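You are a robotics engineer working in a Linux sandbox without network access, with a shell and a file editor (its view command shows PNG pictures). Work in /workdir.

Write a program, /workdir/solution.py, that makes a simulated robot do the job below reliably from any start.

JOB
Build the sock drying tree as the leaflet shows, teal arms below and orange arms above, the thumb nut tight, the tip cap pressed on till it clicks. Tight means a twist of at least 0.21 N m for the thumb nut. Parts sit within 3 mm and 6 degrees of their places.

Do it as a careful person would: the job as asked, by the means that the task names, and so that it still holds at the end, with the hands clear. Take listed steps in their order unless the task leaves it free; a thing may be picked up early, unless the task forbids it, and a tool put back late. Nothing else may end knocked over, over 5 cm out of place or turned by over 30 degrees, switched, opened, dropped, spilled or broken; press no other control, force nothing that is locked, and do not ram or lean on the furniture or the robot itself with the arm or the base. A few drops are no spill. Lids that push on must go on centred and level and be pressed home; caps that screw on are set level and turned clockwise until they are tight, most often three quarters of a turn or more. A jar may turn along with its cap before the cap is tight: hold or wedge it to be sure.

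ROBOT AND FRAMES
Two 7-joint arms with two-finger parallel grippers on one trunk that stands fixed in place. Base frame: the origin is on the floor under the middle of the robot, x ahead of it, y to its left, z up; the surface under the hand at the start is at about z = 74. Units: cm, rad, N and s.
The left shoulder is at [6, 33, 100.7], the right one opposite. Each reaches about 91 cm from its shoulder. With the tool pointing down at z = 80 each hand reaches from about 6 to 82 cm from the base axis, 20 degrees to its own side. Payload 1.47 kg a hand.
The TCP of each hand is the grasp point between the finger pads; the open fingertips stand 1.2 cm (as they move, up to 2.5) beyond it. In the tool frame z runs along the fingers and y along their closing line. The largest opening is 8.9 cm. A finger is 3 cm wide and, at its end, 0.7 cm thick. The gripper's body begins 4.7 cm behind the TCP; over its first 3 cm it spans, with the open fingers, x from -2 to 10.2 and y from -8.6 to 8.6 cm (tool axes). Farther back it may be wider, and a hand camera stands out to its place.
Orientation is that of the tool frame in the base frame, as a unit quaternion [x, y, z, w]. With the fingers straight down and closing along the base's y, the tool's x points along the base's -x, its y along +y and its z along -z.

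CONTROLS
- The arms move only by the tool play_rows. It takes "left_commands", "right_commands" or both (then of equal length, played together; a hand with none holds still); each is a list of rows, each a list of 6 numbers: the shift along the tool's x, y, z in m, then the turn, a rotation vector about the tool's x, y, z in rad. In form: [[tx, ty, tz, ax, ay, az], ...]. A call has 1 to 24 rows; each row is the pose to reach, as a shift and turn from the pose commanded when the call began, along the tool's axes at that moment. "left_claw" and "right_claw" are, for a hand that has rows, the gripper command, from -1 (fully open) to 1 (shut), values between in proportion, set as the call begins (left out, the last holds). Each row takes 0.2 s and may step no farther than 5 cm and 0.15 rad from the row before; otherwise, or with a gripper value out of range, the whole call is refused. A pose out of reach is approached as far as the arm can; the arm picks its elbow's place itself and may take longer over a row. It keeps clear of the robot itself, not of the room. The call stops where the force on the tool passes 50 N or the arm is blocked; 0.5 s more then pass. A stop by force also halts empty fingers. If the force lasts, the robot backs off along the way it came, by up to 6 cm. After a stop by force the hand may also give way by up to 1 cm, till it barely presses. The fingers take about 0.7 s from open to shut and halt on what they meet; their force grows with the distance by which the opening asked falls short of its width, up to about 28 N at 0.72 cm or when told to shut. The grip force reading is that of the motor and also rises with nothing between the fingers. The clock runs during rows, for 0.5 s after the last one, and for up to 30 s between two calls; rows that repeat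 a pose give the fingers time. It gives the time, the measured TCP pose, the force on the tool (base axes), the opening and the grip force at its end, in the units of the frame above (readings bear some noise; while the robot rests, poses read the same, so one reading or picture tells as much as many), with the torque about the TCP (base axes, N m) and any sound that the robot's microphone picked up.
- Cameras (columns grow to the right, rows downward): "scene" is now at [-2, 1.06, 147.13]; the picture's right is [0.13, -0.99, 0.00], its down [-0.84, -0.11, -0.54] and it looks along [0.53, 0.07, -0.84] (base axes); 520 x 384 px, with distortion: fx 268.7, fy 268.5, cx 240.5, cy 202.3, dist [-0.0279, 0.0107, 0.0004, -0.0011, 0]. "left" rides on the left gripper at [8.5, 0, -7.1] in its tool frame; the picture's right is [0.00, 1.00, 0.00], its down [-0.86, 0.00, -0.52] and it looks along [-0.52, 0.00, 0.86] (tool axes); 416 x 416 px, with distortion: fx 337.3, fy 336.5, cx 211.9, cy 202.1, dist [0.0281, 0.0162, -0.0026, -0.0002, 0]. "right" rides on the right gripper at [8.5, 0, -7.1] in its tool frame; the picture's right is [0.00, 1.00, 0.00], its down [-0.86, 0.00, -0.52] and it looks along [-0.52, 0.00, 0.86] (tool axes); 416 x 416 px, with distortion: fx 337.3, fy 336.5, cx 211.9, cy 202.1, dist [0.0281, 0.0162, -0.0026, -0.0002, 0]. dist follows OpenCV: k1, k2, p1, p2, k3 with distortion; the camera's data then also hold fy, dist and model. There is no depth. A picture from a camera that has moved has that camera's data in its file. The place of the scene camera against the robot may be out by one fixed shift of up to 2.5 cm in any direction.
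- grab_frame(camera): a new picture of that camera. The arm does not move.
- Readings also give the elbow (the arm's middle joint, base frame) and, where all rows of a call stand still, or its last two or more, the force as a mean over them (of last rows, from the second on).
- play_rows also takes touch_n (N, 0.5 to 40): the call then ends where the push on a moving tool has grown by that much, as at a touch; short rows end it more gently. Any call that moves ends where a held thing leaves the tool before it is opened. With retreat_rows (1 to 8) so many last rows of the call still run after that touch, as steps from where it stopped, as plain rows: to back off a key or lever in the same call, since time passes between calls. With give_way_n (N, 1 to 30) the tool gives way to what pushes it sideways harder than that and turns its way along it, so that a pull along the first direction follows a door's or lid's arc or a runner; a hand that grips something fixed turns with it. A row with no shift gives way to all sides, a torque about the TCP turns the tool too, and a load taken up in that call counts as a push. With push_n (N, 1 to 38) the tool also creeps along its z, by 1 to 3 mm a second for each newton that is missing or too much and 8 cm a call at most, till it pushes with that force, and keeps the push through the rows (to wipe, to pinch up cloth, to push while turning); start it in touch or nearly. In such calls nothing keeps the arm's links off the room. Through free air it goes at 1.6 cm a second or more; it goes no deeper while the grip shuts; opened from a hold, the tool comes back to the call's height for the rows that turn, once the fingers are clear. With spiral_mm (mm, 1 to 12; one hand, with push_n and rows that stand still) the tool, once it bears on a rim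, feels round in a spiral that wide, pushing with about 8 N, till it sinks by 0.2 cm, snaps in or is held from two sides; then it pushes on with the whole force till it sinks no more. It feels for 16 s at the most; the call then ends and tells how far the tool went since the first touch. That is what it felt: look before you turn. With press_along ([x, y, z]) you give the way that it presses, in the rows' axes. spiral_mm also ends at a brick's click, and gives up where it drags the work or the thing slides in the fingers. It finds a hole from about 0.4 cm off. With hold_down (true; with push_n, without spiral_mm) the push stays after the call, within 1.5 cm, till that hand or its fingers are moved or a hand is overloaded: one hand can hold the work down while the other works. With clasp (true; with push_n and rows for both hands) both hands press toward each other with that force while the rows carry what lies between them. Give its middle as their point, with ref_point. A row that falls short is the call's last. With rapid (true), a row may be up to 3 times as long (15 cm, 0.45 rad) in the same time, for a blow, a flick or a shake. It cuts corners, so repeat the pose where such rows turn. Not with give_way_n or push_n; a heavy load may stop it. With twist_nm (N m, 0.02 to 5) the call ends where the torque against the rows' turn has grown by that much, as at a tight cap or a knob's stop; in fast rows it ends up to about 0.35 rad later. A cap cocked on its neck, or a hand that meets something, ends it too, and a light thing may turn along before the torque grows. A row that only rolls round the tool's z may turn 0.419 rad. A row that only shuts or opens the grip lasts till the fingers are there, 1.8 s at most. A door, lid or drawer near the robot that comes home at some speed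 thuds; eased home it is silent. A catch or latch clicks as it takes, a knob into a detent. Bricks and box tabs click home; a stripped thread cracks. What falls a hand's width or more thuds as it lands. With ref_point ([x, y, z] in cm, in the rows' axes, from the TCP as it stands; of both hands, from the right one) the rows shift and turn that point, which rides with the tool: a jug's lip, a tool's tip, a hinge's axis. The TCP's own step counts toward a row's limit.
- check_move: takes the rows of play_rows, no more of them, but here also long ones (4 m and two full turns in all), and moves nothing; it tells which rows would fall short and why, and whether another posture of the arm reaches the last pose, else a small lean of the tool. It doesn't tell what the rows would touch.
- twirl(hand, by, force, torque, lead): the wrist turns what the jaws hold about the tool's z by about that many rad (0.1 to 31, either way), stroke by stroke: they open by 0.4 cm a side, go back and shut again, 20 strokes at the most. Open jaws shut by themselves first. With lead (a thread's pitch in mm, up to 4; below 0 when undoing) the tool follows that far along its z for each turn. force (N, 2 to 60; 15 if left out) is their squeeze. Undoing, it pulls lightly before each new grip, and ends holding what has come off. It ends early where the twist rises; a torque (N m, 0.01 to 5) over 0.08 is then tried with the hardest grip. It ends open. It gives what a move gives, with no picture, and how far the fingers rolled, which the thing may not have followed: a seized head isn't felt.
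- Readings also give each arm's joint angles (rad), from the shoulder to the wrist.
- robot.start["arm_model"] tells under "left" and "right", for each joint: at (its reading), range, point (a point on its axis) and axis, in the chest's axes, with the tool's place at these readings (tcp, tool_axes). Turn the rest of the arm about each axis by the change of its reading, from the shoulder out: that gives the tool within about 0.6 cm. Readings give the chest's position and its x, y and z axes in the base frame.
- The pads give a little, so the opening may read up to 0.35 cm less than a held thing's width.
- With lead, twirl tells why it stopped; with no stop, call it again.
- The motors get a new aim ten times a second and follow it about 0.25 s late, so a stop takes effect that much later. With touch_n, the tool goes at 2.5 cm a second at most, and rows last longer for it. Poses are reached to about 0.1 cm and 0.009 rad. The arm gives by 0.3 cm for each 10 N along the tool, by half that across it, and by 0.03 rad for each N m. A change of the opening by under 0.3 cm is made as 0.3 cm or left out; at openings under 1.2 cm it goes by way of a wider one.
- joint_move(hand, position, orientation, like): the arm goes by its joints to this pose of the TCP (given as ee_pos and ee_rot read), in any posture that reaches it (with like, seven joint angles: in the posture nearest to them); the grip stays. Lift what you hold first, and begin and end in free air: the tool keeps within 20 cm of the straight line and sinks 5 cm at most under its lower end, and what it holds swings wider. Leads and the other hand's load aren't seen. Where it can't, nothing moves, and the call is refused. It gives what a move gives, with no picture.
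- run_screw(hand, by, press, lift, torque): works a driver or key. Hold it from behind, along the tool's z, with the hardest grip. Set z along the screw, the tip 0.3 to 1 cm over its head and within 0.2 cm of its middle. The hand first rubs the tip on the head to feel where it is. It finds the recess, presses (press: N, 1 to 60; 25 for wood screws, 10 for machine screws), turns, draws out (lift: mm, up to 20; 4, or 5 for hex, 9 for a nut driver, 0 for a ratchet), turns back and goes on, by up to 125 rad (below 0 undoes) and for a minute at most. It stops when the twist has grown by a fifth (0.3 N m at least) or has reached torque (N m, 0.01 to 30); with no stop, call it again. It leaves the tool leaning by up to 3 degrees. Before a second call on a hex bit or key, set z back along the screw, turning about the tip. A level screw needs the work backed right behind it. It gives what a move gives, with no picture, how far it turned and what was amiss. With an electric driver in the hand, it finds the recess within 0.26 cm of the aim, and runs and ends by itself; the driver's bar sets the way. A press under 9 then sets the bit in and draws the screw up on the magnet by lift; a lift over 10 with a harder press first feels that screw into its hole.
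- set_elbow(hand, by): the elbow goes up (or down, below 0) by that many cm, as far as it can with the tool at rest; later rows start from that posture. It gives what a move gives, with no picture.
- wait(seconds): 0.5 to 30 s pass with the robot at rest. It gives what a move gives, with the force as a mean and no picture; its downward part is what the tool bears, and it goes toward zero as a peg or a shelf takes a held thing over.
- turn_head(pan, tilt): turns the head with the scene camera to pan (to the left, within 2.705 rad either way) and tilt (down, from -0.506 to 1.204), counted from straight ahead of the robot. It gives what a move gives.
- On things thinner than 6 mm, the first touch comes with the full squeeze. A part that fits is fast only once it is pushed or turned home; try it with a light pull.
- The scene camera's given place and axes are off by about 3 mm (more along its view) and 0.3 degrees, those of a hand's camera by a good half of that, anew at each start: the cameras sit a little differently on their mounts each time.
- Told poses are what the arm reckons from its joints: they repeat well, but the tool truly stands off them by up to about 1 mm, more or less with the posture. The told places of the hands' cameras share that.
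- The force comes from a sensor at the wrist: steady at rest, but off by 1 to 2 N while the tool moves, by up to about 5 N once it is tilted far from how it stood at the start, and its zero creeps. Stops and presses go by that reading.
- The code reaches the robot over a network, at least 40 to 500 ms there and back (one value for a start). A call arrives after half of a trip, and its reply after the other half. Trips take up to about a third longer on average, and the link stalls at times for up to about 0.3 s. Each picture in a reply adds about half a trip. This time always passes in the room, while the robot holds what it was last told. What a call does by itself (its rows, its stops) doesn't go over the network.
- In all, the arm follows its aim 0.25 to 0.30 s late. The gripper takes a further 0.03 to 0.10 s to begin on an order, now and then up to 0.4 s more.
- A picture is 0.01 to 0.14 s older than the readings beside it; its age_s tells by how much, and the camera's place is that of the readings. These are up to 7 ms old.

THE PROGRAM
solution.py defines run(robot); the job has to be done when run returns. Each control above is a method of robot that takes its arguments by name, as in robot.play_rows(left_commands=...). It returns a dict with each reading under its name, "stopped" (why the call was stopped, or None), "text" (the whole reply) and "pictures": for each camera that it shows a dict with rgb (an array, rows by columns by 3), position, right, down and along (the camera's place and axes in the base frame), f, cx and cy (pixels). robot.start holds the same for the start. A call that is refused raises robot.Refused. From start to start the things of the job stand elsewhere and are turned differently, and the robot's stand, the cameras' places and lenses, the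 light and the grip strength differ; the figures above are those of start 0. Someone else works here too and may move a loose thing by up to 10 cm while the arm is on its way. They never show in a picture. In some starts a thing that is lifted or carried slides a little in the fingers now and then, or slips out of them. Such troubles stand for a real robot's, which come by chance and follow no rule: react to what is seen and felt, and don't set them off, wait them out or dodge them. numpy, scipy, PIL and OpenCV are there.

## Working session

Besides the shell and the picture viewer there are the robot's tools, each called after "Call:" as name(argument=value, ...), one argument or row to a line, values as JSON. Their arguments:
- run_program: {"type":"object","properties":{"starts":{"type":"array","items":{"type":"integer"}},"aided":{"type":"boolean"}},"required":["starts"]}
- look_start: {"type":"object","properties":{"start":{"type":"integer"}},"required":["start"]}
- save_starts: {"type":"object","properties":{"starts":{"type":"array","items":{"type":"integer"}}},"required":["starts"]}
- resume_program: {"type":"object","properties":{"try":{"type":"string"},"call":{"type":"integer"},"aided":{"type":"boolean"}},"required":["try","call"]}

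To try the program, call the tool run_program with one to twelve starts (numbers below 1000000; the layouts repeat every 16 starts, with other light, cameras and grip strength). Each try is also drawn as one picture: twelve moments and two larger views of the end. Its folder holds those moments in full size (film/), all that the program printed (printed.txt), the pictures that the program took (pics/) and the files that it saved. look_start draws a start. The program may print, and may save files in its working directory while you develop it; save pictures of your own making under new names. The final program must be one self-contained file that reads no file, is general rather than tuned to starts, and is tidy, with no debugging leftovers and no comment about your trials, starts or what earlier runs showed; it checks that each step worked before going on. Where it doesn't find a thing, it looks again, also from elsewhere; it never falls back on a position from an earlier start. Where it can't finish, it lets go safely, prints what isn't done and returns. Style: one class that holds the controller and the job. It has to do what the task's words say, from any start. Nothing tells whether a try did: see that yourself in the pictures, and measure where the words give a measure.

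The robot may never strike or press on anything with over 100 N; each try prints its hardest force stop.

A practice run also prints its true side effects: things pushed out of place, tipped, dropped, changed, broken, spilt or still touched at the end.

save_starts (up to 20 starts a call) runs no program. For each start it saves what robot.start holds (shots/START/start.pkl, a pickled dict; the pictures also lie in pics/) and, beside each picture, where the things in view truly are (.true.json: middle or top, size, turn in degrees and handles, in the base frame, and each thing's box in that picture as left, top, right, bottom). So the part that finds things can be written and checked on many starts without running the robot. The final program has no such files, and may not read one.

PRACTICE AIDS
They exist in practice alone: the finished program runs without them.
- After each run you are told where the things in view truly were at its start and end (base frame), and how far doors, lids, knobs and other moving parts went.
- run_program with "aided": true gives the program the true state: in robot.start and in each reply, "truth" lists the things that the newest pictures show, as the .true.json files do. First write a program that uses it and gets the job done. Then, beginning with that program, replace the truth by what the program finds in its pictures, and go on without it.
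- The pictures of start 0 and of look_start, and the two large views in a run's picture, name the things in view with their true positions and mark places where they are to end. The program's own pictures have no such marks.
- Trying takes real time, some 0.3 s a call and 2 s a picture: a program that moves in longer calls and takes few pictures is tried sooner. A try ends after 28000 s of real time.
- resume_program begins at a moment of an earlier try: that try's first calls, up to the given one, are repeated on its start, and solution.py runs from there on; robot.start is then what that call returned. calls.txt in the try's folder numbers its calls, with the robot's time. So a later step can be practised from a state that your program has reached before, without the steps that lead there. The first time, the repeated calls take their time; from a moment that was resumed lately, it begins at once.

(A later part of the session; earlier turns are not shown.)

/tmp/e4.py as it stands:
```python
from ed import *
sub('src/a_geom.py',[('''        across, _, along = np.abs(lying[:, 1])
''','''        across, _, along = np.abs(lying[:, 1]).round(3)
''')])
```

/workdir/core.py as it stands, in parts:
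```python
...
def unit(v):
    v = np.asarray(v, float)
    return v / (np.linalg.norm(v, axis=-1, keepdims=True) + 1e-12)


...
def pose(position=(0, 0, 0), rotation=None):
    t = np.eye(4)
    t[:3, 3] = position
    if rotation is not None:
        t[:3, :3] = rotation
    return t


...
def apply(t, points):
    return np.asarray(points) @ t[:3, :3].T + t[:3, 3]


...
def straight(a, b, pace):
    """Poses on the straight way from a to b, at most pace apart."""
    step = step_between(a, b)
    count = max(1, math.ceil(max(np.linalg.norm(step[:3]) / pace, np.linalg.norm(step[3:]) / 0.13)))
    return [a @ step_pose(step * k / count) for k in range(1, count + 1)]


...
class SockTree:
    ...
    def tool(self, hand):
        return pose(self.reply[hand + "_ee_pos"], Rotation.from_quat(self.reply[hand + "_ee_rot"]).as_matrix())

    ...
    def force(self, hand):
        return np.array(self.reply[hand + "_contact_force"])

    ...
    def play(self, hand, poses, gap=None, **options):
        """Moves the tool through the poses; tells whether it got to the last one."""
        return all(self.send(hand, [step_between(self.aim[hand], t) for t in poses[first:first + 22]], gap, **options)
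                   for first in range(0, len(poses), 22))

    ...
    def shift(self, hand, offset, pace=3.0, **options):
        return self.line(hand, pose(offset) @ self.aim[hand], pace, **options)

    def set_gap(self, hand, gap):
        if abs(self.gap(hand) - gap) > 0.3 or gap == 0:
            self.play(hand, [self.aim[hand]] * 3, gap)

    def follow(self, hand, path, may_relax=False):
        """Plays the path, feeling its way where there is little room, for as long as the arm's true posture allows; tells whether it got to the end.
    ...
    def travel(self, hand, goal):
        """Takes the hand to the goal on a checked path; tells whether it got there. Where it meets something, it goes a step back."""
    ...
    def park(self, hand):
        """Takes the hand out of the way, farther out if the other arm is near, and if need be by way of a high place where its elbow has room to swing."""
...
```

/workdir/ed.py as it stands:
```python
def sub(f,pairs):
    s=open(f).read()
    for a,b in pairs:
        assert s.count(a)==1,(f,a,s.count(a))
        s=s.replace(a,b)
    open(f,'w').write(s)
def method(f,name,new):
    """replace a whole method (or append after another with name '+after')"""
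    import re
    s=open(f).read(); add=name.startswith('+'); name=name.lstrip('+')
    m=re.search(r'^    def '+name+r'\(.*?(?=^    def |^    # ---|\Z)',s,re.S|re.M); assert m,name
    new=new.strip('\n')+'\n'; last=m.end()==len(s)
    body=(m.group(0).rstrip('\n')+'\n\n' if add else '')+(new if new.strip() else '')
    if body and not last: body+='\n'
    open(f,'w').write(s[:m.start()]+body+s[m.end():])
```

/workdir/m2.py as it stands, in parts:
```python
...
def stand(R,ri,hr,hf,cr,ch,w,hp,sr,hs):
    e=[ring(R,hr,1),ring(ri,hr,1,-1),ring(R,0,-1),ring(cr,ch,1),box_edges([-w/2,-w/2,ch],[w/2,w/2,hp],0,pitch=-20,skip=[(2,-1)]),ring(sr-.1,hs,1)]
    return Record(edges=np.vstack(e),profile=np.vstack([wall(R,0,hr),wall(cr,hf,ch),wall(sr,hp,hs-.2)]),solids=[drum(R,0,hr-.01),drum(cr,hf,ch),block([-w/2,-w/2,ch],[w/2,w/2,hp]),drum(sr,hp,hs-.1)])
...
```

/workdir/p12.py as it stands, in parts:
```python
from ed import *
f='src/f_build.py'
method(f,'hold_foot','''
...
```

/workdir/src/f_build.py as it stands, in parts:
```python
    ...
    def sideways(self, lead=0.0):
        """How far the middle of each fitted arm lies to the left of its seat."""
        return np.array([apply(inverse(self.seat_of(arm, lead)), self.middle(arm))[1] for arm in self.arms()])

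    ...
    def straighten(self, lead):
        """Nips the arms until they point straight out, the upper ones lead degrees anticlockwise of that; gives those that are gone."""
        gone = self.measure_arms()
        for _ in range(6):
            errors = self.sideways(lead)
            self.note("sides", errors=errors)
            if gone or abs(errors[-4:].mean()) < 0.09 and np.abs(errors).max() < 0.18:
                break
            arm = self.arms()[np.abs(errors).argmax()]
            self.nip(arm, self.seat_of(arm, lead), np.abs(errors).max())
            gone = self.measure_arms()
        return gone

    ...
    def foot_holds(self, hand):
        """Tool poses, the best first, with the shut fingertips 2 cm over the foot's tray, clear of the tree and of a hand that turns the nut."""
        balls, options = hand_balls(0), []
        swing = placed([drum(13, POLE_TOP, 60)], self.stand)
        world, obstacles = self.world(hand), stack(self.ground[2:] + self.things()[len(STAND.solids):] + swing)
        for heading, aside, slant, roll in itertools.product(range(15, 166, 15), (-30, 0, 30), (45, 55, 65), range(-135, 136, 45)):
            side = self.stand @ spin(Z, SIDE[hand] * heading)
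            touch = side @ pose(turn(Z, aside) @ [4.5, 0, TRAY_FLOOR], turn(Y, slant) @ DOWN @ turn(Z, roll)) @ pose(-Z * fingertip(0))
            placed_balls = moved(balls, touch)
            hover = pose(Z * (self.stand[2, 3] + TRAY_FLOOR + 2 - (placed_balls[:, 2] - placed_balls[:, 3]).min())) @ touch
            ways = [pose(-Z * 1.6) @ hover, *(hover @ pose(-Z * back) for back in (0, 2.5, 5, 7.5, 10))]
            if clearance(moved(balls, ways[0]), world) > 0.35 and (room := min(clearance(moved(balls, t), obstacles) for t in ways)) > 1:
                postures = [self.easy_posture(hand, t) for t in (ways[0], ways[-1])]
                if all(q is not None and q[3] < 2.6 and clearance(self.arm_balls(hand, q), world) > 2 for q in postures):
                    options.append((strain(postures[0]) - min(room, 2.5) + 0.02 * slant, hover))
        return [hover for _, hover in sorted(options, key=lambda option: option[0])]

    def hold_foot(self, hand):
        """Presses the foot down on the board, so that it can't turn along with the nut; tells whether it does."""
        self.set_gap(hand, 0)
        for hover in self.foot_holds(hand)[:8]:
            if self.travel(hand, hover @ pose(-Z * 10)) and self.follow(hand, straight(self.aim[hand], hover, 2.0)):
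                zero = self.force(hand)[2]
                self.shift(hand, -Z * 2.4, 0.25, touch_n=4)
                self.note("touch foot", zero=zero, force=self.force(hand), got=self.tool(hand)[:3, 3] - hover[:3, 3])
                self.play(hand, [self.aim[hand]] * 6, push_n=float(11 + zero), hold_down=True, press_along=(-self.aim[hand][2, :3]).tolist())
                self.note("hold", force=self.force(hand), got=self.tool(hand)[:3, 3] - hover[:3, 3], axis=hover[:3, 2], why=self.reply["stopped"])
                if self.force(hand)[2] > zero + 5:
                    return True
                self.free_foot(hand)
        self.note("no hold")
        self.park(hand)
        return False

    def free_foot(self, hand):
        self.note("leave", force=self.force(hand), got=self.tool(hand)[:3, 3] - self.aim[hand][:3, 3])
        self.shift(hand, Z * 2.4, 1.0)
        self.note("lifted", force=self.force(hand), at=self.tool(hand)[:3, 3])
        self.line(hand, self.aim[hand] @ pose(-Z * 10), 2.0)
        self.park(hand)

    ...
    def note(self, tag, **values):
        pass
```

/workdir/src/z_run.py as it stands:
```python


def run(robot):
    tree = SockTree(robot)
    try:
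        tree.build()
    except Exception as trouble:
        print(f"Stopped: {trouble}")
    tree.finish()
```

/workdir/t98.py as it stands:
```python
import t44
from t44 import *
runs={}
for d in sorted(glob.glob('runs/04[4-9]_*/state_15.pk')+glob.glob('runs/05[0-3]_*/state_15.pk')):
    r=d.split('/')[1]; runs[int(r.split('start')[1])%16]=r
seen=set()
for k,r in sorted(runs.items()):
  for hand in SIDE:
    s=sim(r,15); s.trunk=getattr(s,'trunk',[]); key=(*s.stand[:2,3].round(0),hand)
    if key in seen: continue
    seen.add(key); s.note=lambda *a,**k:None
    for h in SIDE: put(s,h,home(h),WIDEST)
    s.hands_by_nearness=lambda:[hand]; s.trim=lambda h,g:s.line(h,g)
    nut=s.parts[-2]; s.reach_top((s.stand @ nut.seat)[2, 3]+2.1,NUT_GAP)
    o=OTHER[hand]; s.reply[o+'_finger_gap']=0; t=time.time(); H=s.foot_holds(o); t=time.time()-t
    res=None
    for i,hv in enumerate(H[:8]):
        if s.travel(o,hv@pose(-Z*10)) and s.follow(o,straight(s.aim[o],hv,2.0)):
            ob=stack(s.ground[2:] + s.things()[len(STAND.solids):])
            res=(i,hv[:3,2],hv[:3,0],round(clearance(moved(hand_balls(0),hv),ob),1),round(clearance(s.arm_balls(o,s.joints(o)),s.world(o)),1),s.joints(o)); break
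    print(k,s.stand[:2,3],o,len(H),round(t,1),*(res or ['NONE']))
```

```bash
cd /workdir && ls runs | tail -20; cat t90.py; cat e10.py; cat e4.py; cat dev.py
```

```text
055_start139
055_start140
055_start141
055_start142
055_start143
055_start156
055_start157
055_start158
055_start159
056_start212
056_start216
057_start216
058_start125
058_start138
058_start140
058_start146
058_start148
058_start151
058_start158
058_start216
from t84 import *
import sys
run=sys.argv[1]; cal=calib(run); st=cal['stand']; print(st[:3,3])
ns=sorted(nums(run,'left')+nums(run,'right')); out=[]
scr=[s for nm,k in (('long spacer',0),('teal hub',1),('lock disc',6),('short spacer',7),('orange hub',8),('lock disc',13),('thumb nut',14)) for s in placed(SHAPES[nm].solids,st@pose(Z*(LEVELS[k]+SHAPES[nm].height/2)))]
sh=SHAPES['teal arm']
for n in ns[-int(sys.argv[2]):]:
    v=pv(run,n,cal)
    r=fit([v],STAND,st,[0.2, 0.2, 0.03, 0.01, 0.01, 0.01], (9, 6, 4, 3, 2, 1.5),scr); res=[]
    if r.match>.55 and r.count>80:
        for k in range(4):
            seat=r.pose@pose(Z*LEVELS[2])@SHAPES['teal hub'].sockets[k]@pose(-Z*.8)
            q=best_fit([v],sh,[seat@spin(Z,a) for a in (0,3,-3)],[0.2,0.2,0.03,1,.5,3])
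            if q.match>.65 and q.count>60: res.append(step_between(seat,q.pose)[5]*57.3)
        out.append(f'{n}:{(r.pose[:2,3]-st[:2,3]).round(1)}{np.median(res) if res else 99:.0f}')
    else: out.append(str(n))
print(' '.join(out))
def run(robot):
    s=Dev(Counter(robot)); s.SAVE=False
    s.survey(); st=s.stand.copy()
    nut=s.parts[-2]; nut.seat=pose(Z*(LEVELS[14]+.7))
    for hand in SIDE:
        s.hands_by_nearness=lambda:[hand]; o=OTHER[hand]
        s.reach_nut(nut,1.0); print('free',s.foot_free)
        for a in (1.5,-1.5): s.roll(hand,a); print(s.force(o),s.tool(o)[:3,3],s.reply['stopped'])
        s.set_gap(hand,6); s.reply=s.robot.wait(seconds=3); print(s.force(o),s.tool(o)[:3,3])
        s.leave_nut(hand); print(s.tool(o)[:3,3])
        s.set_gap(hand,WIDEST); s.track_stand([s.view_of(hand,s.stand[:3,3]+Z*12,30,SIDE[hand]*a,20) for a in (20,110)]); print('moved',s.stand[:3,3]-st[:3,3])
    s.finish()
import traceback,sys,io
def run(robot):
    log=open('log.txt','w',buffering=1); out=sys.stdout; sys.stdout=log
    s=Dev(Counter(robot)); err=''
    try: s.build()
    except Exception: err=traceback.format_exc(); print(err)
    try:
        s.follow_stand('left' if s.aim['left'][1,3]<40 else 'right'); tree(s)
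    except Exception: print(traceback.format_exc())
    sys.stdout=out; s.finish(); print(err[-300:],f'real {time.time()-T0:.0f} cpu {time.process_time():.0f} twist {s.twist_borne:.2f}')
import pickle,time
np.set_printoptions(suppress=True,precision=2,linewidth=220)
T0=time.time()
class Dev(SockTree):
    n=0; truth=[]; SAVE=True
    def look(s,camera,tag=''):
        g=s.robot.grab_frame; box={}
        class R:
            def grab_frame(_,camera): box['r']=g(camera=camera); return box['r']
        rb=s.robot; s.robot=R()
        try: v=SockTree.look(s,camera)
        finally: s.robot=rb
        s.truth=box['r'].get('truth') or []
        if s.SAVE:
            p=dict(box['r']['pictures'][camera]); p.update(fitted=len(s.fitted()),held=s.held.get(camera) and (s.held[camera].name,s.held[camera].grip),stand=s.stand,truth=s.truth,hand=v.hand,white=s.white.get(camera),frame=v.frame,fingers=v.fingers,tool=getattr(v,'tool',None),t=s.reply['t'])
            pickle.dump(p,open(f'{s.n:03d}_{camera}{tag}.pkl','wb'))
        v.n=s.n; s.n+=1
        return v
    def rep(s,h,tag):
        l=s.reply; print(tag,l['t'],l[h+'_ee_pos'],'F',l[h+'_contact_force'],'T',l[h+'_wrist_torque'],'gap',l[h+'_finger_gap'],l[h+'_finger_force'],(l['stopped'] or '')[:110],[x for x in l['text'].split('\n') if not x.startswith(('left_','right_','chest','head','t:','left joints','right joints','stopped'))])
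    def note(s,tag,**k):
        def f(n,v):
            if n in('step','change','error'): v=np.array(v)*[1,1,1,57.3,57.3,57.3]
            if n=='text': return v[v.find('short:'):][:260]
            if isinstance(v,str): return v[20:90] if len(v)>30 else v
            if isinstance(v,(tuple,list,np.ndarray)): return '['+' '.join(f'{float(x):.2f}'.rstrip('0').rstrip('.') for x in v)+']'
            return f'{v:.2f}' if isinstance(v,float) else str(v)
        print(f' {time.time()-T0:.0f}/{time.process_time():.0f}',tag,' '.join(f'{n}={f(n,v)}' for n,v in k.items()))
    def send(s,hand,steps,gap=None,**o):
        Q=s.drift(hand,[s.aim[hand]@step_pose(x) for x in steps])[1:]
        ok=SockTree.send(s,hand,steps,gap,**o)
        if ok and len(Q)==len(steps):
            e=np.linalg.norm(s.arm_balls(hand,Q[-1])-s.arm_balls(hand,s.joints(hand)),axis=1)
            if e[2:].max()>1.5: print('   DRIFT',hand,s.robot.k,len(steps),e[0].round(1),e[2:].max().round(1),e[7:].max().round(1),Q[-1],s.joints(hand))
        if not ok and not {'touch_n','push_n','twist_nm'}&set(o): print('   PLAY failed',hand,s.robot.k,(s.reply['stopped'] or 'short')[:150],s.tool(hand)[:3,3],'gap',s.gap(hand))
        for x in s.reply['text'].split('\n'):
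            if x.startswith('heard'): print('  ',x,s.robot.k)
        return ok
    def travel(s,hand,goal):
        t=time.process_time(); ok=SockTree.travel(s,hand,goal)
        if time.process_time()-t>3: print('   slow travel',ok,round(time.process_time()-t),goal[:3,3])
        return ok
    def add(s,name):
        p=SockTree.add(s,name); show(s,p); print(f'== {len(s.fitted())} t={s.reply["t"]} calls={s.robot.k}')
        try: save(s,str(len(s.fitted())))
        except Exception as e: print(e)
        return p
    def tr(s,name):
        for t in s.truth:
            if name in t['name']: print('   truth',t['name'],t['centre'],t['yaw'],t['tilt'])
class Counter:
    def __init__(s,r): s.r=r; s.k=0; s.start=r.start; s.Refused=r.Refused
    def __getattr__(s,name):
        f=getattr(s.r,name)
        def g(**kw):
            s.k+=1; r=f(**kw)
            for x in r.get('text','').split('\n'):
                if any(w in x for w in('leant','ramm','struck','bump','blocked')) and name!='check_move': print('  LEAN',s.k,name,x[:140],r.get('left_ee_pos'),r.get('right_ee_pos'))
            return r
        return g
def save(s,tag):
    d={k:v for k,v in s.__dict__.items() if k!='robot'}; d['reply']={k:v for k,v in s.reply.items() if k!='pictures'}
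    pickle.dump((s.robot.k,d),open(f'state_{tag}.pk','wb'))
def restore(robot,f):
    s=Dev.__new__(Dev); k,d=pickle.load(open(f,'rb')); s.__dict__.update(d); s.robot=Counter(robot); s.robot.k=k
    for p in s.parts: p.shape=SHAPES[p.name]
    return s
def dstep(a,b): return step_between(a,b)*[1,1,1,57.3,57.3,57.3]
def show(s,p):
    sh=p.shape; c=apply(p.pose,[sh.length/2-.31,0,-.94]) if sh.kind=='arm' else p.pose[:3,3]
    T=[t for t in s.truth if all(w in t['name'] for w in p.name.split())]
    t=min(T,key=lambda t:np.linalg.norm(c-t['centre'])) if T else None
    print('   ',p.name,c,'yaw %.1f tilt %.1f'%(math.degrees(math.atan2(p.pose[1,0],p.pose[0,0])),math.degrees(math.acos(min(1,abs(p.pose[2,2]))))),'| truth',t and (t['centre'],t['yaw'],t['tilt']))
def tree(s):
    for t in s.truth:
        if abs(t['centre'][0]-s.stand[0,3])<12 and abs(t['centre'][1]-s.stand[1,3])<12 and t['centre'][2]>80: print('  ',t['name'],np.array(t['centre'])-s.stand[:3,3]*[1,1,0],t['yaw'],t['tilt'])
```

```bash
cd /workdir && for r in 125 138 140 146 148 151 158 216; do echo "== $r"; grep -E "touch foot| hold |leave|lifted|no hold|foot turned|sides errors" runs/058_start$r/log.txt | tail -22 | cut -c1-200; done
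```

```text
== 125
 1995/312 hold force=[-2.9 2.6 12] got=[-0.05 -0.06 -2.17] axis=[-0.58 -0.58 -0.57] why=None
 2471/313 leave force=[-0.9 0.7 12] got=[0.05 -0.13 -0.02]
 2478/313 lifted force=[0.4 -0.6 0.5] at=[44.19 -2.23 80.9]
 2497/316 foot turned=-1.30 heading=-0.00 sides=[-0.19 -0.09 -0.17 -0.02 -0.49 -0.56 -0.53 -0.57]
 2497/316 sides errors=[-0.19 -0.09 -0.17 -0.02 -0.55 -0.61 -0.59 -0.63]
 2536/320 foot turned=0.15 heading=-0.00 sides=[-0.17 -0.07 -0.15 0 -0.46 -0.53 -0.51 -0.12]
 2536/320 sides errors=[-0.17 -0.07 -0.15 0 -0.52 -0.58 -0.57 -0.18]
 2573/323 foot turned=0.43 heading=-0.00 sides=[-0.12 0 -0.09 0.07 -0.41 -0.05 -0.47 -0.1]
 2573/323 sides errors=[-0.12 0 -0.09 0.07 -0.46 -0.11 -0.53 -0.16]
 2612/326 foot turned=2.24 heading=-0.00 sides=[0.19 0.32 0.25 0.33 0.1 0.42 0.03 0.35]
 2612/326 sides errors=[0.19 0.32 0.25 0.33 0.04 0.37 -0.03 0.3]
 2650/329 foot turned=0.00 heading=-0.00 sides=[0.18 0.32 0.26 0.34 0.1 0.07 0.01 0.35]
 2650/329 sides errors=[0.18 0.32 0.26 0.34 0.05 0.01 -0.05 0.3]
 2685/333 foot turned=-0.08 heading=-0.00 sides=[0.17 0.3 0.24 0.09 0.09 0.05 0.01 0.33]
 2685/333 sides errors=[0.17 0.3 0.24 0.09 0.04 -0.01 -0.05 0.27]
 2719/337 foot turned=-0.11 heading=-0.00 sides=[0.15 0.04 0.23 0.07 0.07 0.02 -0.02 0.29]
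 2742/339 touch foot zero=0.10 force=[0.5 -0.6 0.8] got=[-0.01 -0.05 -2.16]
 2757/339 hold force=[-2.6 2.9 11.9] got=[-0.01 -0.04 -2.18] axis=[-0.58 -0.58 -0.57] why=None
 2908/340 leave force=[-2.1 2 11.4] got=[0.04 -0.06 0]
 2913/340 lifted force=[0.5 -0.8 0.1] at=[44.17 -2.2 81.04]
 2931/343 foot turned=-0.27 heading=-0.00 sides=[0.1 0.01 0.2 0.03 0.01 -0.04 -0.09 0.21]
 3004/358 foot turned=-0.08 heading=-0.00 sides=[0.08 -0.01 0.21 0.03 -0.01 0.01 -0.1 0.21]
== 138
 1051/250 sides errors=[0.09 0.09 0.06 0.06]
 1787/317 foot turned=0.08 heading=-0.00 sides=[0.09 0.12 0.02 0.09 0.06 0.03 0.05 -0.01]
 1787/317 sides errors=[0.09 0.12 0.02 0.09 -0.14 -0.16 -0.15 -0.2]
 1817/320 foot turned=0.04 heading=-0.00 sides=[0.11 0.11 0.03 0.1 0.12 0.2 0.12 0.04]
 1817/320 sides errors=[0.11 0.11 0.03 0.1 -0.08 0 -0.07 -0.16]
 2007/342 touch foot zero=0.70 force=[-0.1 -0.4 1.3] got=[0.03 -0.04 -2.12]
 2015/342 hold force=[-2.5 -2.8 10.1] got=[0.04 -0.04 -2.13] axis=[-0.58 0.58 -0.57] why=None
 2409/342 leave force=[-0.9 -1.1 11.1] got=[0.11 0.08 -0.01]
 2412/342 lifted force=[-0.1 -0.1 0.8] at=[44.48 -1.5 81.03]
 2433/346 foot turned=0.31 heading=-0.00 sides=[0.15 0.2 0.03 0.14 -0.1 0.05 -0.09 -0.33]
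 2433/346 sides errors=[0.15 0.2 0.03 0.14 -0.16 -0.01 -0.14 -0.38]
 2462/349 foot turned=0.05 heading=-0.00 sides=[0.15 0.21 0.04 0.14 -0.03 0.1 -0.02 0.11]
 2462/349 sides errors=[0.15 0.21 0.04 0.14 -0.09 0.04 -0.08 0.05]
 2495/353 foot turned=-0.03 heading=-0.00 sides=[0.14 0.07 0.04 0.13 -0.06 0.09 -0.03 0.08]
 2495/353 sides errors=[0.14 0.07 0.04 0.13 -0.12 0.03 -0.09 0.02]
 2518/356 touch foot zero=0.80 force=[-0.1 -0.2 1.3] got=[0.03 -0.01 -2.13]
 2527/356 hold force=[-3 -4.3 10.9] got=[0.04 -0.02 -2.14] axis=[-0.58 0.58 -0.57] why=None
 2621/356 leave force=[-2.8 -3 12.1] got=[0.04 0.06 0]
 2625/356 lifted force=[-0.1 0 0.8] at=[44.63 -1.36 80.95]
 2644/359 foot turned=0.04 heading=-0.00 sides=[0.16 0.09 0.03 0.11 -0.07 0.06 -0.07 0.05]
 2721/374 foot turned=-0.01 heading=-0.00 sides=[0.15 0.15 0.03 0.11 -0.05 0.03 -0.05 0.08]
== 140
 1630/266 foot turned=0.09 heading=-0.00 sides=[-0.02 -0.05 -0.01 -0.03 0.28 0.22 0.26 0.23]
 1630/266 sides errors=[-0.02 -0.05 -0.01 -0.03 0.09 0.02 0.07 0.04]
 1805/279 touch foot zero=1.00 force=[-1.3 0.4 1.6] got=[-0.1 0.12 -2.06]
 1815/279 hold force=[-4.7 3.6 11.7] got=[-0.08 0.12 -2.07] axis=[-0.58 -0.58 -0.57] why=None
 2289/280 leave force=[-1.6 0.3 12.7] got=[0.1 -0.15 -0.03]
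 2294/280 lifted force=[-0.5 0.2 0.9] at=[49.32 12.81 81.06]
 2315/283 foot turned=-0.56 heading=-0.00 sides=[-0.07 -0.11 -0.1 -0.19 -0.27 -0.23 0.07 0.03]
 2315/283 sides errors=[-0.07 -0.11 -0.1 -0.19 -0.32 -0.29 0.01 -0.02]
 2351/287 foot turned=-0.14 heading=-0.00 sides=[-0.09 -0.15 -0.13 -0.17 0.11 -0.25 0.03 0.06]
 2351/287 sides errors=[-0.09 -0.15 -0.13 -0.17 0.05 -0.31 -0.03 0.01]
 2385/290 foot turned=-0.01 heading=-0.00 sides=[-0.1 -0.14 -0.14 -0.17 0.12 0.04 0.03 0.07]
 2385/290 sides errors=[-0.1 -0.14 -0.14 -0.17 0.07 -0.01 -0.03 0.01]
 2407/293 touch foot zero=2.50 force=[0 -0.2 2.7] got=[0 0.03 -2.37]
 2409/293 hold force=[0.2 -0.3 2.6] got=[0.05 0 -4.03] axis=[-0.64 0.64 -0.42] why=None
 2409/293 leave force=[0.2 -0.3 2.6] got=[0 0 0]
 2414/293 lifted force=[0.2 0.1 2.6] at=[49.62 3.24 80.93]
 2433/294 touch foot zero=2.40 force=[0.1 -0.7 3.1] got=[0.05 0.06 -2.08]
 2444/294 hold force=[-2.9 -3.6 12.6] got=[0.06 0.05 -2.09] axis=[-0.58 0.58 -0.57] why=None
 2537/294 leave force=[-1.8 -3.6 14.2] got=[0.03 0.03 0]
 2541/294 lifted force=[0.5 -0.3 2.3] at=[49.51 3.52 80.94]
 2565/297 foot turned=-0.18 heading=-0.00 sides=[-0.13 -0.17 -0.16 -0.17 0.05 -0.02 -0.03 0.01]
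 2637/308 foot turned=0.09 heading=-0.00 sides=[-0.12 -0.16 -0.14 -0.2 0.03 -0.01 -0.02 -0.03]
== 146
 914/102 sides errors=[0.06 0.08 0.1 0.09]
 1647/136 foot turned=-0.14 heading=0.00 sides=[0.09 0.01 0.08 0.07 -0.09 0.02 -0.12 0.02]
 1647/136 sides errors=[0.09 0.01 0.08 0.07 -0.28 -0.18 -0.31 -0.18]
 1693/140 foot turned=0.11 heading=0.00 sides=[0.02 0.06 0.1 0.08 0.27 0.32 0.3 0.35]
 1693/140 sides errors=[0.02 0.06 0.1 0.08 0.08 0.12 0.1 0.17]
 1727/143 foot turned=0.03 heading=0.00 sides=[0.02 0.06 0.12 0.09 0.14 0.15 0.09 0.11]
 1727/143 sides errors=[0.02 0.06 0.12 0.09 -0.06 -0.05 -0.11 -0.08]
 1924/159 touch foot zero=0.90 force=[-0.6 -1.6 1.6] got=[-0.02 -0.02 -1.84]
 1949/159 hold force=[-4.3 0.7 12.2] got=[-0.02 -0.01 -1.85] axis=[-0.41 -0.71 -0.57] why=None
 2894/160 leave force=[-1.6 -0.3 11.4] got=[0.14 -0.03 0]
 2900/160 lifted force=[-0.3 -1 0.6] at=[54.76 12.34 80.37]
 2919/164 foot turned=-0.68 heading=0.00 sides=[0 -0.06 -0 -0.01 -0.11 -0.09 -0.11 -0.05]
 2919/164 sides errors=[0 -0.06 -0 -0.01 -0.17 -0.14 -0.16 -0.11]
 2958/167 foot turned=0.57 heading=0.00 sides=[-0 0.03 0.1 0.06 0.07 -0.01 -0.07 -0.03]
 2958/167 sides errors=[-0 0.03 0.1 0.06 0.02 -0.07 -0.13 -0.08]
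 2979/170 touch foot zero=-0.80 force=[-0.5 0.7 -0.3] got=[-0.01 0.01 -2.13]
 2993/170 hold force=[-4.2 -3 10.1] got=[0 -0 -2.14] axis=[-0.58 0.58 -0.57] why=None
 3107/170 leave force=[-3 -2 9.3] got=[0.03 0.05 -0.01]
 3114/170 lifted force=[-0.4 0.5 -0.8] at=[54.53 3.89 80.91]
 3133/173 foot turned=0.11 heading=0.00 sides=[-0 0.05 0.13 0.07 0.09 0 -0.08 -0.04]
 3235/185 foot turned=-0.22 heading=0.00 sides=[0.06 0.01 0.07 0.06 -0 -0.03 -0.06 -0.02]
== 148
 822/102 sides errors=[-0.01 0.01 0.08 -0.02]
 1407/131 foot turned=-0.03 heading=0.00 sides=[0.02 -0.01 0.03 -0 -0.03 0.06 0.01 0.04]
 1407/131 sides errors=[0.02 -0.01 0.03 -0 -0.22 -0.14 -0.19 -0.16]
 1437/134 foot turned=0.05 heading=0.00 sides=[0.03 -0.01 0.04 0 0.2 0.3 0.24 0.26]
 1437/134 sides errors=[0.03 -0.01 0.04 0 0 0.1 0.04 0.06]
 1592/147 touch foot zero=0.60 force=[-1.3 0.9 1.6] got=[0.07 0.01 -2.14]
 1601/147 hold force=[-4.4 3.8 11] got=[0.08 0.02 -2.16] axis=[-0.58 -0.58 -0.57] why=None
 2079/147 leave force=[-1.8 1.3 11] got=[0.1 -0.09 0]
 2086/147 lifted force=[-1.2 0.9 0.3] at=[54.54 2.84 80.99]
 2105/151 foot turned=-0.45 heading=0.00 sides=[-0.01 -0.1 -0.03 -0.05 -0.02 0.12 0.05 0.04]
 2105/151 sides errors=[-0.01 -0.1 -0.03 -0.05 -0.08 0.07 -0.01 -0.02]
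 2129/154 touch foot zero=0.50 force=[-1.2 0.9 1.3] got=[-0.05 -0.06 -2.15]
 2143/154 hold force=[-4.8 4.2 12.2] got=[-0.04 -0.05 -2.16] axis=[-0.58 -0.58 -0.57] why=None
 2261/154 leave force=[-4 3.2 11.7] got=[0.04 -0.04 0]
 2267/154 lifted force=[-1.1 0.8 0.2] at=[54.56 2.71 80.98]
 2284/157 foot turned=-0.17 heading=0.00 sides=[-0.03 -0.12 -0.06 -0.08 -0.07 0.07 -0.01 0.02]
 2392/168 foot turned=0.03 heading=0.00 sides=[-0.04 -0.09 -0.04 -0.13 -0.05 0.04 -0.01 0.01]
== 151
 1410/185 foot turned=-0.12 heading=-0.00 sides=[-0.02 -0.02 -0.03 -0.03 0.36 0.37 0.32 0.29]
 1410/185 sides errors=[-0.02 -0.02 -0.03 -0.03 0.16 0.17 0.13 0.1]
 1437/188 foot turned=0.02 heading=-0.00 sides=[-0.01 -0.02 -0.03 -0.03 0.19 0.23 0.15 0.16]
 1437/188 sides errors=[-0.01 -0.02 -0.03 -0.03 -0.01 0.03 -0.04 -0.04]
 1747/241 touch foot zero=0.20 force=[-0.1 0 0.6] got=[0.11 -0.03 -2.09]
 1757/241 hold force=[-2.9 1.9 10] got=[0.12 -0.02 -2.1] axis=[-0.58 -0.58 -0.57] why=None
 2283/242 leave force=[-0.4 0.4 10.4] got=[0.09 -0.04 0]
 2288/242 lifted force=[-0.2 0 0.3] at=[49.4 12.81 81.05]
 2307/245 foot turned=-0.62 heading=-0.00 sides=[-0.09 -0.09 -0.23 -0.12 -0.63 -0.3 -0.24 -0.09]
 2307/245 sides errors=[-0.09 -0.09 -0.23 -0.12 -0.69 -0.36 -0.29 -0.15]
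 2351/249 foot turned=0.06 heading=-0.00 sides=[-0.15 -0.07 -0.21 -0.12 0.01 -0.23 -0.22 -0.05]
 2351/249 sides errors=[-0.15 -0.07 -0.21 -0.12 -0.05 -0.29 -0.28 -0.1]
 2378/252 foot turned=0.03 heading=-0.00 sides=[-0.14 -0.07 -0.21 -0.12 0.03 0.01 -0.22 -0.03]
 2378/252 sides errors=[-0.14 -0.07 -0.21 -0.12 -0.03 -0.04 -0.28 -0.09]
 2409/255 foot turned=0.46 heading=-0.00 sides=[-0.08 0.01 -0.14 -0.06 0.18 0.17 -0 0.13]
 2409/255 sides errors=[-0.08 0.01 -0.14 -0.06 0.13 0.12 -0.06 0.08]
 2433/258 touch foot zero=1.20 force=[0.2 -0.2 1.9] got=[0.02 -0.06 -2.06]
 2444/258 hold force=[-2.3 -3.4 11.5] got=[0.04 -0.06 -2.07] axis=[-0.58 0.58 -0.57] why=None
 2552/258 leave force=[-2.1 -3.3 11.5] got=[0.03 0.04 0]
 2557/258 lifted force=[0.5 -0.3 1.2] at=[49.49 3.61 81.07]
 2578/262 foot turned=-0.03 heading=-0.00 sides=[-0.06 -0 -0.14 -0.08 0.13 0.13 -0.06 0.09]
 2671/276 foot turned=0.15 heading=-0.00 sides=[-0.01 0.01 -0.13 -0.05 0.13 0.1 -0.01 0.1]
== 158
 1130/161 sides errors=[-0.09 -0.12 -0.03 -0.08]
 1823/192 foot turned=0.31 heading=-0.00 sides=[-0.05 -0.08 -0.03 -0.01 -0.21 -0.16 -0.2 -0.23]
 1823/192 sides errors=[-0.05 -0.08 -0.03 -0.01 -0.41 -0.36 -0.39 -0.42]
 1868/197 foot turned=-0.12 heading=-0.00 sides=[-0.09 -0.09 -0.04 -0.03 0.18 0.25 0.28 0.22]
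 1868/197 sides errors=[-0.09 -0.09 -0.04 -0.03 -0.01 0.05 0.09 0.02]
 2037/213 touch foot zero=-0.20 force=[0.7 0 0] got=[-0.02 0.04 -2.39]
 2041/213 hold force=[-3.7 -5.5 14.5] got=[0.01 0.01 -4.01] axis=[-0.64 0.64 -0.42] why=None
 2582/214 leave force=[-0.3 -0.8 10.5] got=[0.03 0.21 -0.02]
 2589/214 lifted force=[0.2 -0.4 0.1] at=[49.3 3.75 80.71]
 2612/217 foot turned=0.60 heading=-0.00 sides=[-0.02 -0.02 0.06 0.06 0.13 0.21 0.22 0.12]
 2612/217 sides errors=[-0.02 -0.02 0.06 0.06 0.07 0.16 0.17 0.06]
 2649/220 foot turned=-0.44 heading=-0.00 sides=[-0.07 -0.08 -0 -0 0.09 0.16 0.09 0.06]
 2649/220 sides errors=[-0.07 -0.08 -0 -0 0.03 0.1 0.04 0]
 2673/223 touch foot zero=0.10 force=[0.3 -0.1 0.7] got=[-0.01 -0.01 -2.04]
 2687/223 hold force=[-2.7 -3.6 10.5] got=[0 -0.01 -2.05] axis=[-0.58 0.58 -0.57] why=None
 2793/223 leave force=[-2.2 -3.2 10.1] got=[0.03 0.04 0]
 2798/223 lifted force=[0.3 -0.3 0.1] at=[49.21 4.06 80.96]
 2819/226 foot turned=0.14 heading=-0.00 sides=[-0.05 -0.06 0.02 0.02 0.11 0.18 0.12 0.06]
 2947/246 foot turned=0.15 heading=-0.00 sides=[-0.01 -0.02 0.03 0.03 0.13 0.15 0.09 0.13]
== 216
 1889/232 foot turned=-0.19 heading=-0.00 sides=[0.06 0.07 -0.02 -0.02 -0.2 -0.17 -0.16 -0.15]
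 1889/232 sides errors=[0.06 0.07 -0.02 -0.02 -0.4 -0.37 -0.35 -0.34]
 1927/236 foot turned=0.02 heading=-0.00 sides=[0.07 0.06 -0.01 -0.01 0.35 0.31 0.34 0.33]
 1927/236 sides errors=[0.07 0.06 -0.01 -0.01 0.15 0.12 0.14 0.13]
 1959/239 foot turned=0.01 heading=-0.00 sides=[0.06 0.07 -0.01 -0.01 0.24 0.19 0.21 0.19]
 1959/239 sides errors=[0.06 0.07 -0.01 -0.01 0.04 -0 0.01 -0.01]
 2131/256 touch foot zero=1.20 force=[1.4 2.3 2.1] got=[-0.06 0.13 -2.1]
 2161/256 hold force=[-1.2 4.4 12] got=[-0.05 0.13 -2.12] axis=[-0.58 -0.58 -0.57] why=None
 2908/257 leave force=[0.6 2.5 12.6] got=[0.04 -0.05 0]
 2911/257 lifted force=[1.4 2.1 0.5] at=[44.08 7.99 81.14]
 2930/260 foot turned=-0.82 heading=-0.00 sides=[-0.02 0.04 -0.2 -0.18 -0.23 -0.08 -0.23 -0.26]
 2930/260 sides errors=[-0.02 0.04 -0.2 -0.18 -0.28 -0.14 -0.28 -0.31]
 2960/263 foot turned=0.24 heading=-0.00 sides=[0.01 0.05 -0.16 -0.11 -0.13 -0.1 -0.11 0.01]
 2960/263 sides errors=[0.01 0.05 -0.16 -0.11 -0.18 -0.16 -0.17 -0.05]
 2986/267 foot turned=0.60 heading=-0.00 sides=[0.09 0.14 -0.07 -0.01 0.02 -0.04 -0.02 0.08]
 2986/267 sides errors=[0.09 0.14 -0.07 -0.01 -0.04 -0.1 -0.08 0.02]
 3005/270 touch foot zero=-0.70 force=[0.4 0 -0.1] got=[0.02 -0.01 -2.16]
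 3014/270 hold force=[-2.4 -2.9 10.9] got=[0.03 -0.02 -2.17] axis=[-0.58 0.58 -0.57] why=None
 3087/270 leave force=[-1.8 -1.9 10.3] got=[0.02 0.04 0]
 3090/270 lifted force=[0.6 -0.1 -1.1] at=[44.42 -1.18 81.09]
 3108/273 foot turned=0.07 heading=-0.00 sides=[0.07 0.14 -0.06 0.01 -0.01 -0.09 -0.04 0.04]
 3202/287 foot turned=0.06 heading=-0.00 sides=[0.07 0.17 -0.08 0.02 -0.02 -0.09 -0.02 0.07]
```

```bash
cd /workdir && cp -r src src_bak14 && cat > p13.py <<'EOF'
from ed import *
sub('src/f_build.py',[
("(-30, 0, 30), (45, 55, 65), range","(-30, 0, 30), (45, 55), range"),
("""        for _ in range(6):
            errors = self.sideways(lead)""","""        for _ in range(9):
            errors = self.sideways(lead)"""),
])
method('src/f_build.py','hold_foot','''
    def hold_foot(self, hand):
        """Presses the foot down on the board, so that it can't turn along with the nut; tells whether it does.

        The arm gives outward under the load, so the push leans a little toward the shoulder.
        """
        self.set_gap(hand, 0)
        inward = unit((apply(self.chest, self.model[hand]["point"][0]) - self.stand[:3, 3]) * [1, 1, 0])
        for hover in self.foot_holds(hand)[:8]:
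            if self.travel(hand, hover @ pose(-Z * 10)) and self.follow(hand, straight(self.aim[hand], hover, 2.0)):
                zero, way = self.force(hand), unit(0.2 * inward - Z)
                self.shift(hand, -Z * 2.4, 0.25, touch_n=4)
                self.note("touch foot", zero=zero, force=self.force(hand), got=self.tool(hand)[:3, 3] - hover[:3, 3])
                self.play(hand, [self.aim[hand]] * 6, push_n=float(11 - zero @ way), hold_down=True, press_along=(way @ hover[:3, :3]).tolist())
                self.note("hold", force=self.force(hand), got=self.tool(hand)[:3, 3] - hover[:3, 3], axis=hover[:3, 2], why=self.reply["stopped"])
                if self.force(hand)[2] > zero[2] + 5:
                    return True
                self.free_foot(hand)
        self.note("no hold")
        self.park(hand)
        return False
''')
EOF
python3 p13.py && python3 mk.py e4.py && timeout 550 python3 t98.py | grep -v joint_move
```

```text
0 [44.87  3.13] right 13 1.6 0 [-0.41  0.71 -0.57] [0.87 0.5  0.  ] 2.3 4.9 [ 0.07  0.68  0.29  1.8   0.86  1.13 -0.77]
0 [44.87  3.13] left 14 1.7 0 [-0.41 -0.71 -0.57] [ 0.87 -0.5   0.  ] 2.2 4.8 [-0.01  0.64  0.23  1.85  0.82  1.21 -0.85]
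1 [39.71  8.2 ] right 11 1.6 0 [-0.58  0.58 -0.57] [ 0.79  0.21 -0.58] 2.2 5.0 [0.17 0.7  0.32 1.74 0.74 1.23 0.01]
1 [39.71  8.2 ] left 18 1.7 0 [-0.58 -0.58 -0.57] [ 0.79 -0.21 -0.58] 2.3 4.6 [-0.03  0.57  0.18  1.91  0.64  1.39 -0.21]
2 [49.86  8.18] right 14 1.6 0 [-0.58  0.58 -0.57] [ 0.79  0.21 -0.58] 2.3 5.0 [0.2  1.01 0.24 1.18 0.66 1.46 0.13]
2 [49.86  8.18] left 13 1.7 0 [-0.41 -0.71 -0.57] [ 0.87 -0.5   0.  ] 2.2 5.0 [-0.05  0.75  0.16  1.64  0.75  1.35 -0.84]
3 [44.84  8.24] right 13 1.6 0 [-0.58  0.58 -0.57] [ 0.79  0.21 -0.58] 2.3 5.0 [0.19 0.84 0.27 1.49 0.69 1.33 0.06]
3 [44.84  8.24] left 14 1.7 0 [-0.58 -0.58 -0.57] [ 0.79 -0.21 -0.58] 2.3 5.0 [-0.01  0.71  0.14  1.67  0.62  1.48 -0.16]
4 [49.77 -1.77] right 13 1.5 0 [-0.58  0.58 -0.57] [ 0.79  0.21 -0.58] 2.2 5.0 [ 0.08  0.89  0.16  1.35  0.64  1.53 -0.02]
4 [49.77 -1.77] left 13 1.5 0 [-0.58 -0.58 -0.57] [ 0.79 -0.21 -0.58] 2.3 5.0 [0.13 0.93 0.19 1.31 0.65 1.5  0.03]
6 [39.81  3.27] right 13 1.6 0 [-0.58  0.58 -0.57] [ 0.79  0.21 -0.58] 2.3 4.8 [ 0.1   0.65  0.28  1.81  0.72  1.27 -0.06]
6 [39.81  3.27] left 18 1.5 0 [-0.58 -0.58 -0.57] [ 0.79 -0.21 -0.58] 2.2 4.6 [ 0.02  0.6   0.22  1.88  0.68  1.34 -0.15]
9 [49.82  3.18] right 14 1.4 0 [-0.58  0.58 -0.57] [ 0.79  0.21 -0.58] 2.3 5.0 [0.14 0.94 0.2  1.29 0.65 1.49 0.05]
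9 [49.82  3.18] left 13 1.7 0 [-0.58 -0.58 -0.57] [ 0.79 -0.21 -0.58] 2.3 5.0 [ 0.07  0.89  0.15  1.36  0.64  1.54 -0.04]
13 [39.75 -6.65] right 14 1.6 0 [-0.41  0.71 -0.57] [0.87 0.5  0.  ] 2.2 4.6 [-0.06  0.5   0.21  2.08  0.84  1.19 -0.95]
13 [39.75 -6.65] left 15 1.6 0 [-0.58 -0.58 -0.57] [ 0.79 -0.21 -0.58] 2.3 4.9 [ 0.15  0.68  0.31  1.76  0.73  1.24 -0.01]
15 [39.86 -1.7 ] right 14 1.6 0 [-0.41  0.71 -0.57] [0.87 0.5  0.  ] 2.3 4.6 [-0.    0.53  0.27  2.05  0.89  1.12 -0.9 ]
15 [39.86 -1.7 ] left 15 1.7 0 [-0.58 -0.58 -0.57] [ 0.79 -0.21 -0.58] 2.3 4.8 [ 0.08  0.64  0.27  1.83  0.71  1.29 -0.08]
```

```bash
cd /workdir && python3 mk.py e10.py
```

```text
(no output)
```

Call:
run_program(
  starts=[216,125],
)

```text
start 216: the program ran to its end; ended at 266 s after 140 calls; force stops 0; side effects: none; picture: runs/059_start216/film.png
truly, at the start (base frame, cm): long spacer middle [56.0, 19.1, 77.7], turned 140.0 degrees; teal hub middle [49.3, 36.7, 76.0], turned -90.0 degrees; teal clip arm middle [55.8, 30.2, 75.7], turned -102.0 degrees; teal clip arm middle [31.8, 28.3, 77.5], turned 90.0 degrees; teal clip arm middle [37.5, 47.1, 74.5], turned -169.0 degrees; teal clip arm middle [53.6, 45.0, 75.7], turned -162.0 degrees; lock disc middle [49.3, 27.7, 76.3], turned -90.0 degrees; short spacer middle [57.1, -6.4, 75.4], turned 97.0 degrees; orange hub middle [56.2, -33.4, 75.5], turned 119.0 degrees; orange clip arm middle [27.1, -21.4, 77.5], turned 89.0 degrees; orange clip arm middle [31.8, -20.3, 77.5], turned -90.0 degrees; orange clip arm middle [38.7, -33.3, 76.9], turned 157.0 degrees; orange clip arm middle [35.2, -21.8, 77.5], turned 77.0 degrees; lock disc middle [49.3, -21.3, 76.3], turned -90.0 degrees; thumb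 nut middle [30.3, 18.6, 75.9], turned -17.0 degrees; yellow tip cap middle [24.2, -11.8, 76.2], turned -123.0 degrees
truly, at the end (base frame, cm): long spacer middle [56.0, 19.1, 77.7], turned 140.0 degrees; teal hub middle [49.3, 36.7, 76.0], turned -90.0 degrees; teal clip arm middle [55.8, 30.2, 75.7], turned -102.0 degrees; teal clip arm middle [31.8, 28.3, 77.5], turned 90.0 degrees; teal clip arm middle [37.5, 47.1, 74.5], turned -169.0 degrees; teal clip arm middle [53.6, 45.0, 75.7], turned -162.0 degrees; lock disc middle [49.3, 27.7, 76.3], turned -90.0 degrees; short spacer middle [57.1, -6.4, 75.4], turned 97.0 degrees; orange hub middle [56.2, -33.4, 75.5], turned 119.0 degrees; orange clip arm middle [27.1, -21.4, 77.5], turned 89.0 degrees; orange clip arm middle [31.8, -20.3, 77.5], turned -90.0 degrees; orange clip arm middle [38.7, -33.3, 76.9], turned 157.0 degrees; orange clip arm middle [35.2, -21.8, 77.5], turned 77.0 degrees; lock disc middle [49.3, -21.3, 76.3], turned -90.0 degrees; thumb nut middle [30.3, 18.6, 75.9], turned -17.0 degrees; yellow tip cap middle [24.2, -11.8, 76.2], turned -123.0 degrees
 151/54 touch foot zero=[0.3 -0.2 0.3] force=[0.5 -0.1 0.2] got=[0.06 -0.05 -1.76]
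 154/54 hold force=[-2 -2.5 11.1] got=[0.03 -0.05 -1.76] axis=[-0.18 0.68 -0.71] why=None
free False
[-2.2 -2.6 11.3] [43.19 -1.59 79.29] None
[-2.3 -2.7 11.3] [43.19 -1.59 79.29] None
[-2.  -2.6 11. ] [43.19 -1.58 79.29]
 178/54 leave force=[-2.6 -2.5 12.7] got=[0 0 0]
   PLAY failed right 98 short [43.08 -1.67 81.17] gap 0.0
 180/54 lifted force=[0 0 -0.3] at=[43.08 -1.67 81.17]
[ 39.99 -41.89 112.12]
 195/54 stand match=0.88 count=709 shift=[0.29 0.09 -0.02]
moved [0.29 0.09 0.  ]
 218/59 touch foot zero=[1.4 0.4 0.9] force=[1.9 0.4 1] got=[-0.04 0.05 -1.7]
 222/59 hold force=[-0.3 2.8 11.9] got=[-0.05 0.06 -1.71] axis=[-0.5 -0.5 -0.71] why=None
free False
[-0.2  2.6 11.9] [45.33  5.83 79.34] None
[-0.2  2.5 11.9] [45.33  5.83 79.34] None
[-0.3  2.5 11.9] [45.33  5.82 79.34]
 242/59 leave force=[0 2.3 11.4] got=[0 -0.01 0]
   PLAY failed left 128 short [45.25  5.9  81.23] gap 0.0
 244/59 lifted force=[1.7 0.8 0.5] at=[45.25 5.9 81.23]
[ 40.05  41.98 111.96]
 256/59 stand match=0.82 count=697 shift=[-0.23 -0.12 -0.02]
moved [ 0.06 -0.02  0.  ]
Not done: long spacer, teal hub, teal arm, teal arm, teal arm, teal arm, lock disc, short spacer, orange hub, orange arm, orange arm, orange arm, orange arm, lock disc, thumb nut, tip cap, tightening the thumb nut

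start 125: the program ran to its end; ended at 257 s after 136 calls; force stops 0; side effects: none; picture: runs/059_start125/film.png
truly, at the start (base frame, cm): long spacer middle [57.6, 4.6, 75.4], turned 91.0 degrees; teal hub middle [51.2, 33.1, 75.7], turned 129.0 degrees; teal clip arm middle [27.3, 18.3, 77.5], turned 90.0 degrees; teal clip arm middle [31.8, 18.3, 77.5], turned 90.0 degrees; teal clip arm middle [38.0, 27.9, 77.3], turned 89.0 degrees; teal clip arm middle [40.8, 18.3, 77.5], turned 90.0 degrees; lock disc middle [49.3, 17.7, 76.3], turned -90.0 degrees; short spacer middle [57.8, -4.0, 75.4], turned -94.0 degrees; orange hub middle [56.8, -42.3, 75.4], turned 100.0 degrees; orange clip arm middle [45.4, -48.7, 75.7], turned -133.0 degrees; orange clip arm middle [27.0, -30.3, 77.5], turned -67.0 degrees; orange clip arm middle [31.5, -38.2, 76.9], turned -176.0 degrees; orange clip arm middle [40.3, -35.1, 77.5], turned 102.0 degrees; lock disc middle [49.3, -31.3, 76.3], turned -90.0 degrees; thumb nut middle [39.6, -19.2, 75.9], turned 65.0 degrees; yellow tip cap middle [44.7, -22.6, 76.2], turned -178.0 degrees
truly, at the end (base frame, cm): long spacer middle [57.6, 4.6, 75.4], turned 91.0 degrees; teal hub middle [51.2, 33.1, 75.7], turned 129.0 degrees; teal clip arm middle [27.3, 18.3, 77.5], turned 90.0 degrees; teal clip arm middle [31.8, 18.3, 77.5], turned 90.0 degrees; teal clip arm middle [38.0, 27.9, 77.3], turned 89.0 degrees; teal clip arm middle [40.8, 18.3, 77.5], turned 90.0 degrees; lock disc middle [49.3, 17.7, 76.3], turned -90.0 degrees; short spacer middle [57.8, -4.0, 75.4], turned -94.0 degrees; orange hub middle [56.8, -42.3, 75.4], turned 100.0 degrees; orange clip arm middle [45.4, -48.7, 75.7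], turned -133.0 degrees; orange clip arm middle [27.0, -30.3, 77.5], turned -67.0 degrees; orange clip arm middle [31.5, -38.2, 76.9], turned -176.0 degrees; orange clip arm middle [40.3, -35.1, 77.5], turned 101.0 degrees; lock disc middle [49.3, -31.3, 76.3], turned -90.0 degrees; thumb nut middle [39.6, -19.2, 75.9], turned 65.0 degrees; yellow tip cap middle [44.7, -22.6, 76.2], turned -178.0 degrees
   slow travel True 8 [ 39.75  -5.45 105.59]
 154/59 touch foot zero=[0.7 0 -1.3] force=[0.3 -0.5 -0.5] got=[0.03 -0.06 -1.7]
 159/59 hold force=[-2.6 -1.6 11.5] got=[0.02 -0.07 -1.7] axis=[-0.18 0.68 -0.71] why=None
free False
[-2.5 -1.8 11.9] [ 43.36 -11.68  79.29] None
[-2.3 -1.8 11.8] [ 43.36 -11.68  79.29] None
[-2.5 -1.7 11.7] [ 43.37 -11.67  79.29]
 181/59 leave force=[-2.2 -1.7 11.2] got=[0.01 0.01 0]
   PLAY failed right 94 short [ 43.24 -11.69  81.21] gap 0.0
 183/59 lifted force=[-0.2 -0.3 -1.4] at=[43.24 -11.69 81.21]
[ 40.15 -42.09 111.94]
 197/59 stand match=0.88 count=703 shift=[0.06 0.09 -0.01]
moved [0.06 0.09 0.  ]
 221/64 touch foot zero=[0.3 -0.8 0.2] force=[0 -0.4 0.9] got=[-0.03 -0.07 -1.76]
 226/64 hold force=[-2.3 1.5 12.6] got=[-0.03 -0.05 -1.76] axis=[-0.5 -0.5 -0.71] why=None
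free False
[-2.4  1.6 12.8] [44.15 -2.33 79.23] None
[-2.2  1.8 13. ] [44.15 -2.33 79.23] None
[-2.   1.4 12.5] [44.15 -2.34 79.23]
 246/64 leave force=[-1.6 1 11.8] got=[0 -0.01 0]
   PLAY failed left 124 short [44.04 -2.24 81.13] gap 0.0
 248/64 lifted force=[-0.1 -0.6 0.4] at=[44.04 -2.24 81.13]
[ 40.04  42.02 111.9 ]
 261/65 stand match=0.90 count=708 shift=[-0.03 -0.06 -0.01]
moved [0.04 0.03 0.  ]
Not done: long spacer, teal hub, teal arm, teal arm, teal arm, teal arm, lock disc, short spacer, orange hub, orange arm, orange arm, orange arm, orange arm, lock disc, thumb nut, tip cap, tightening the thumb nut
```

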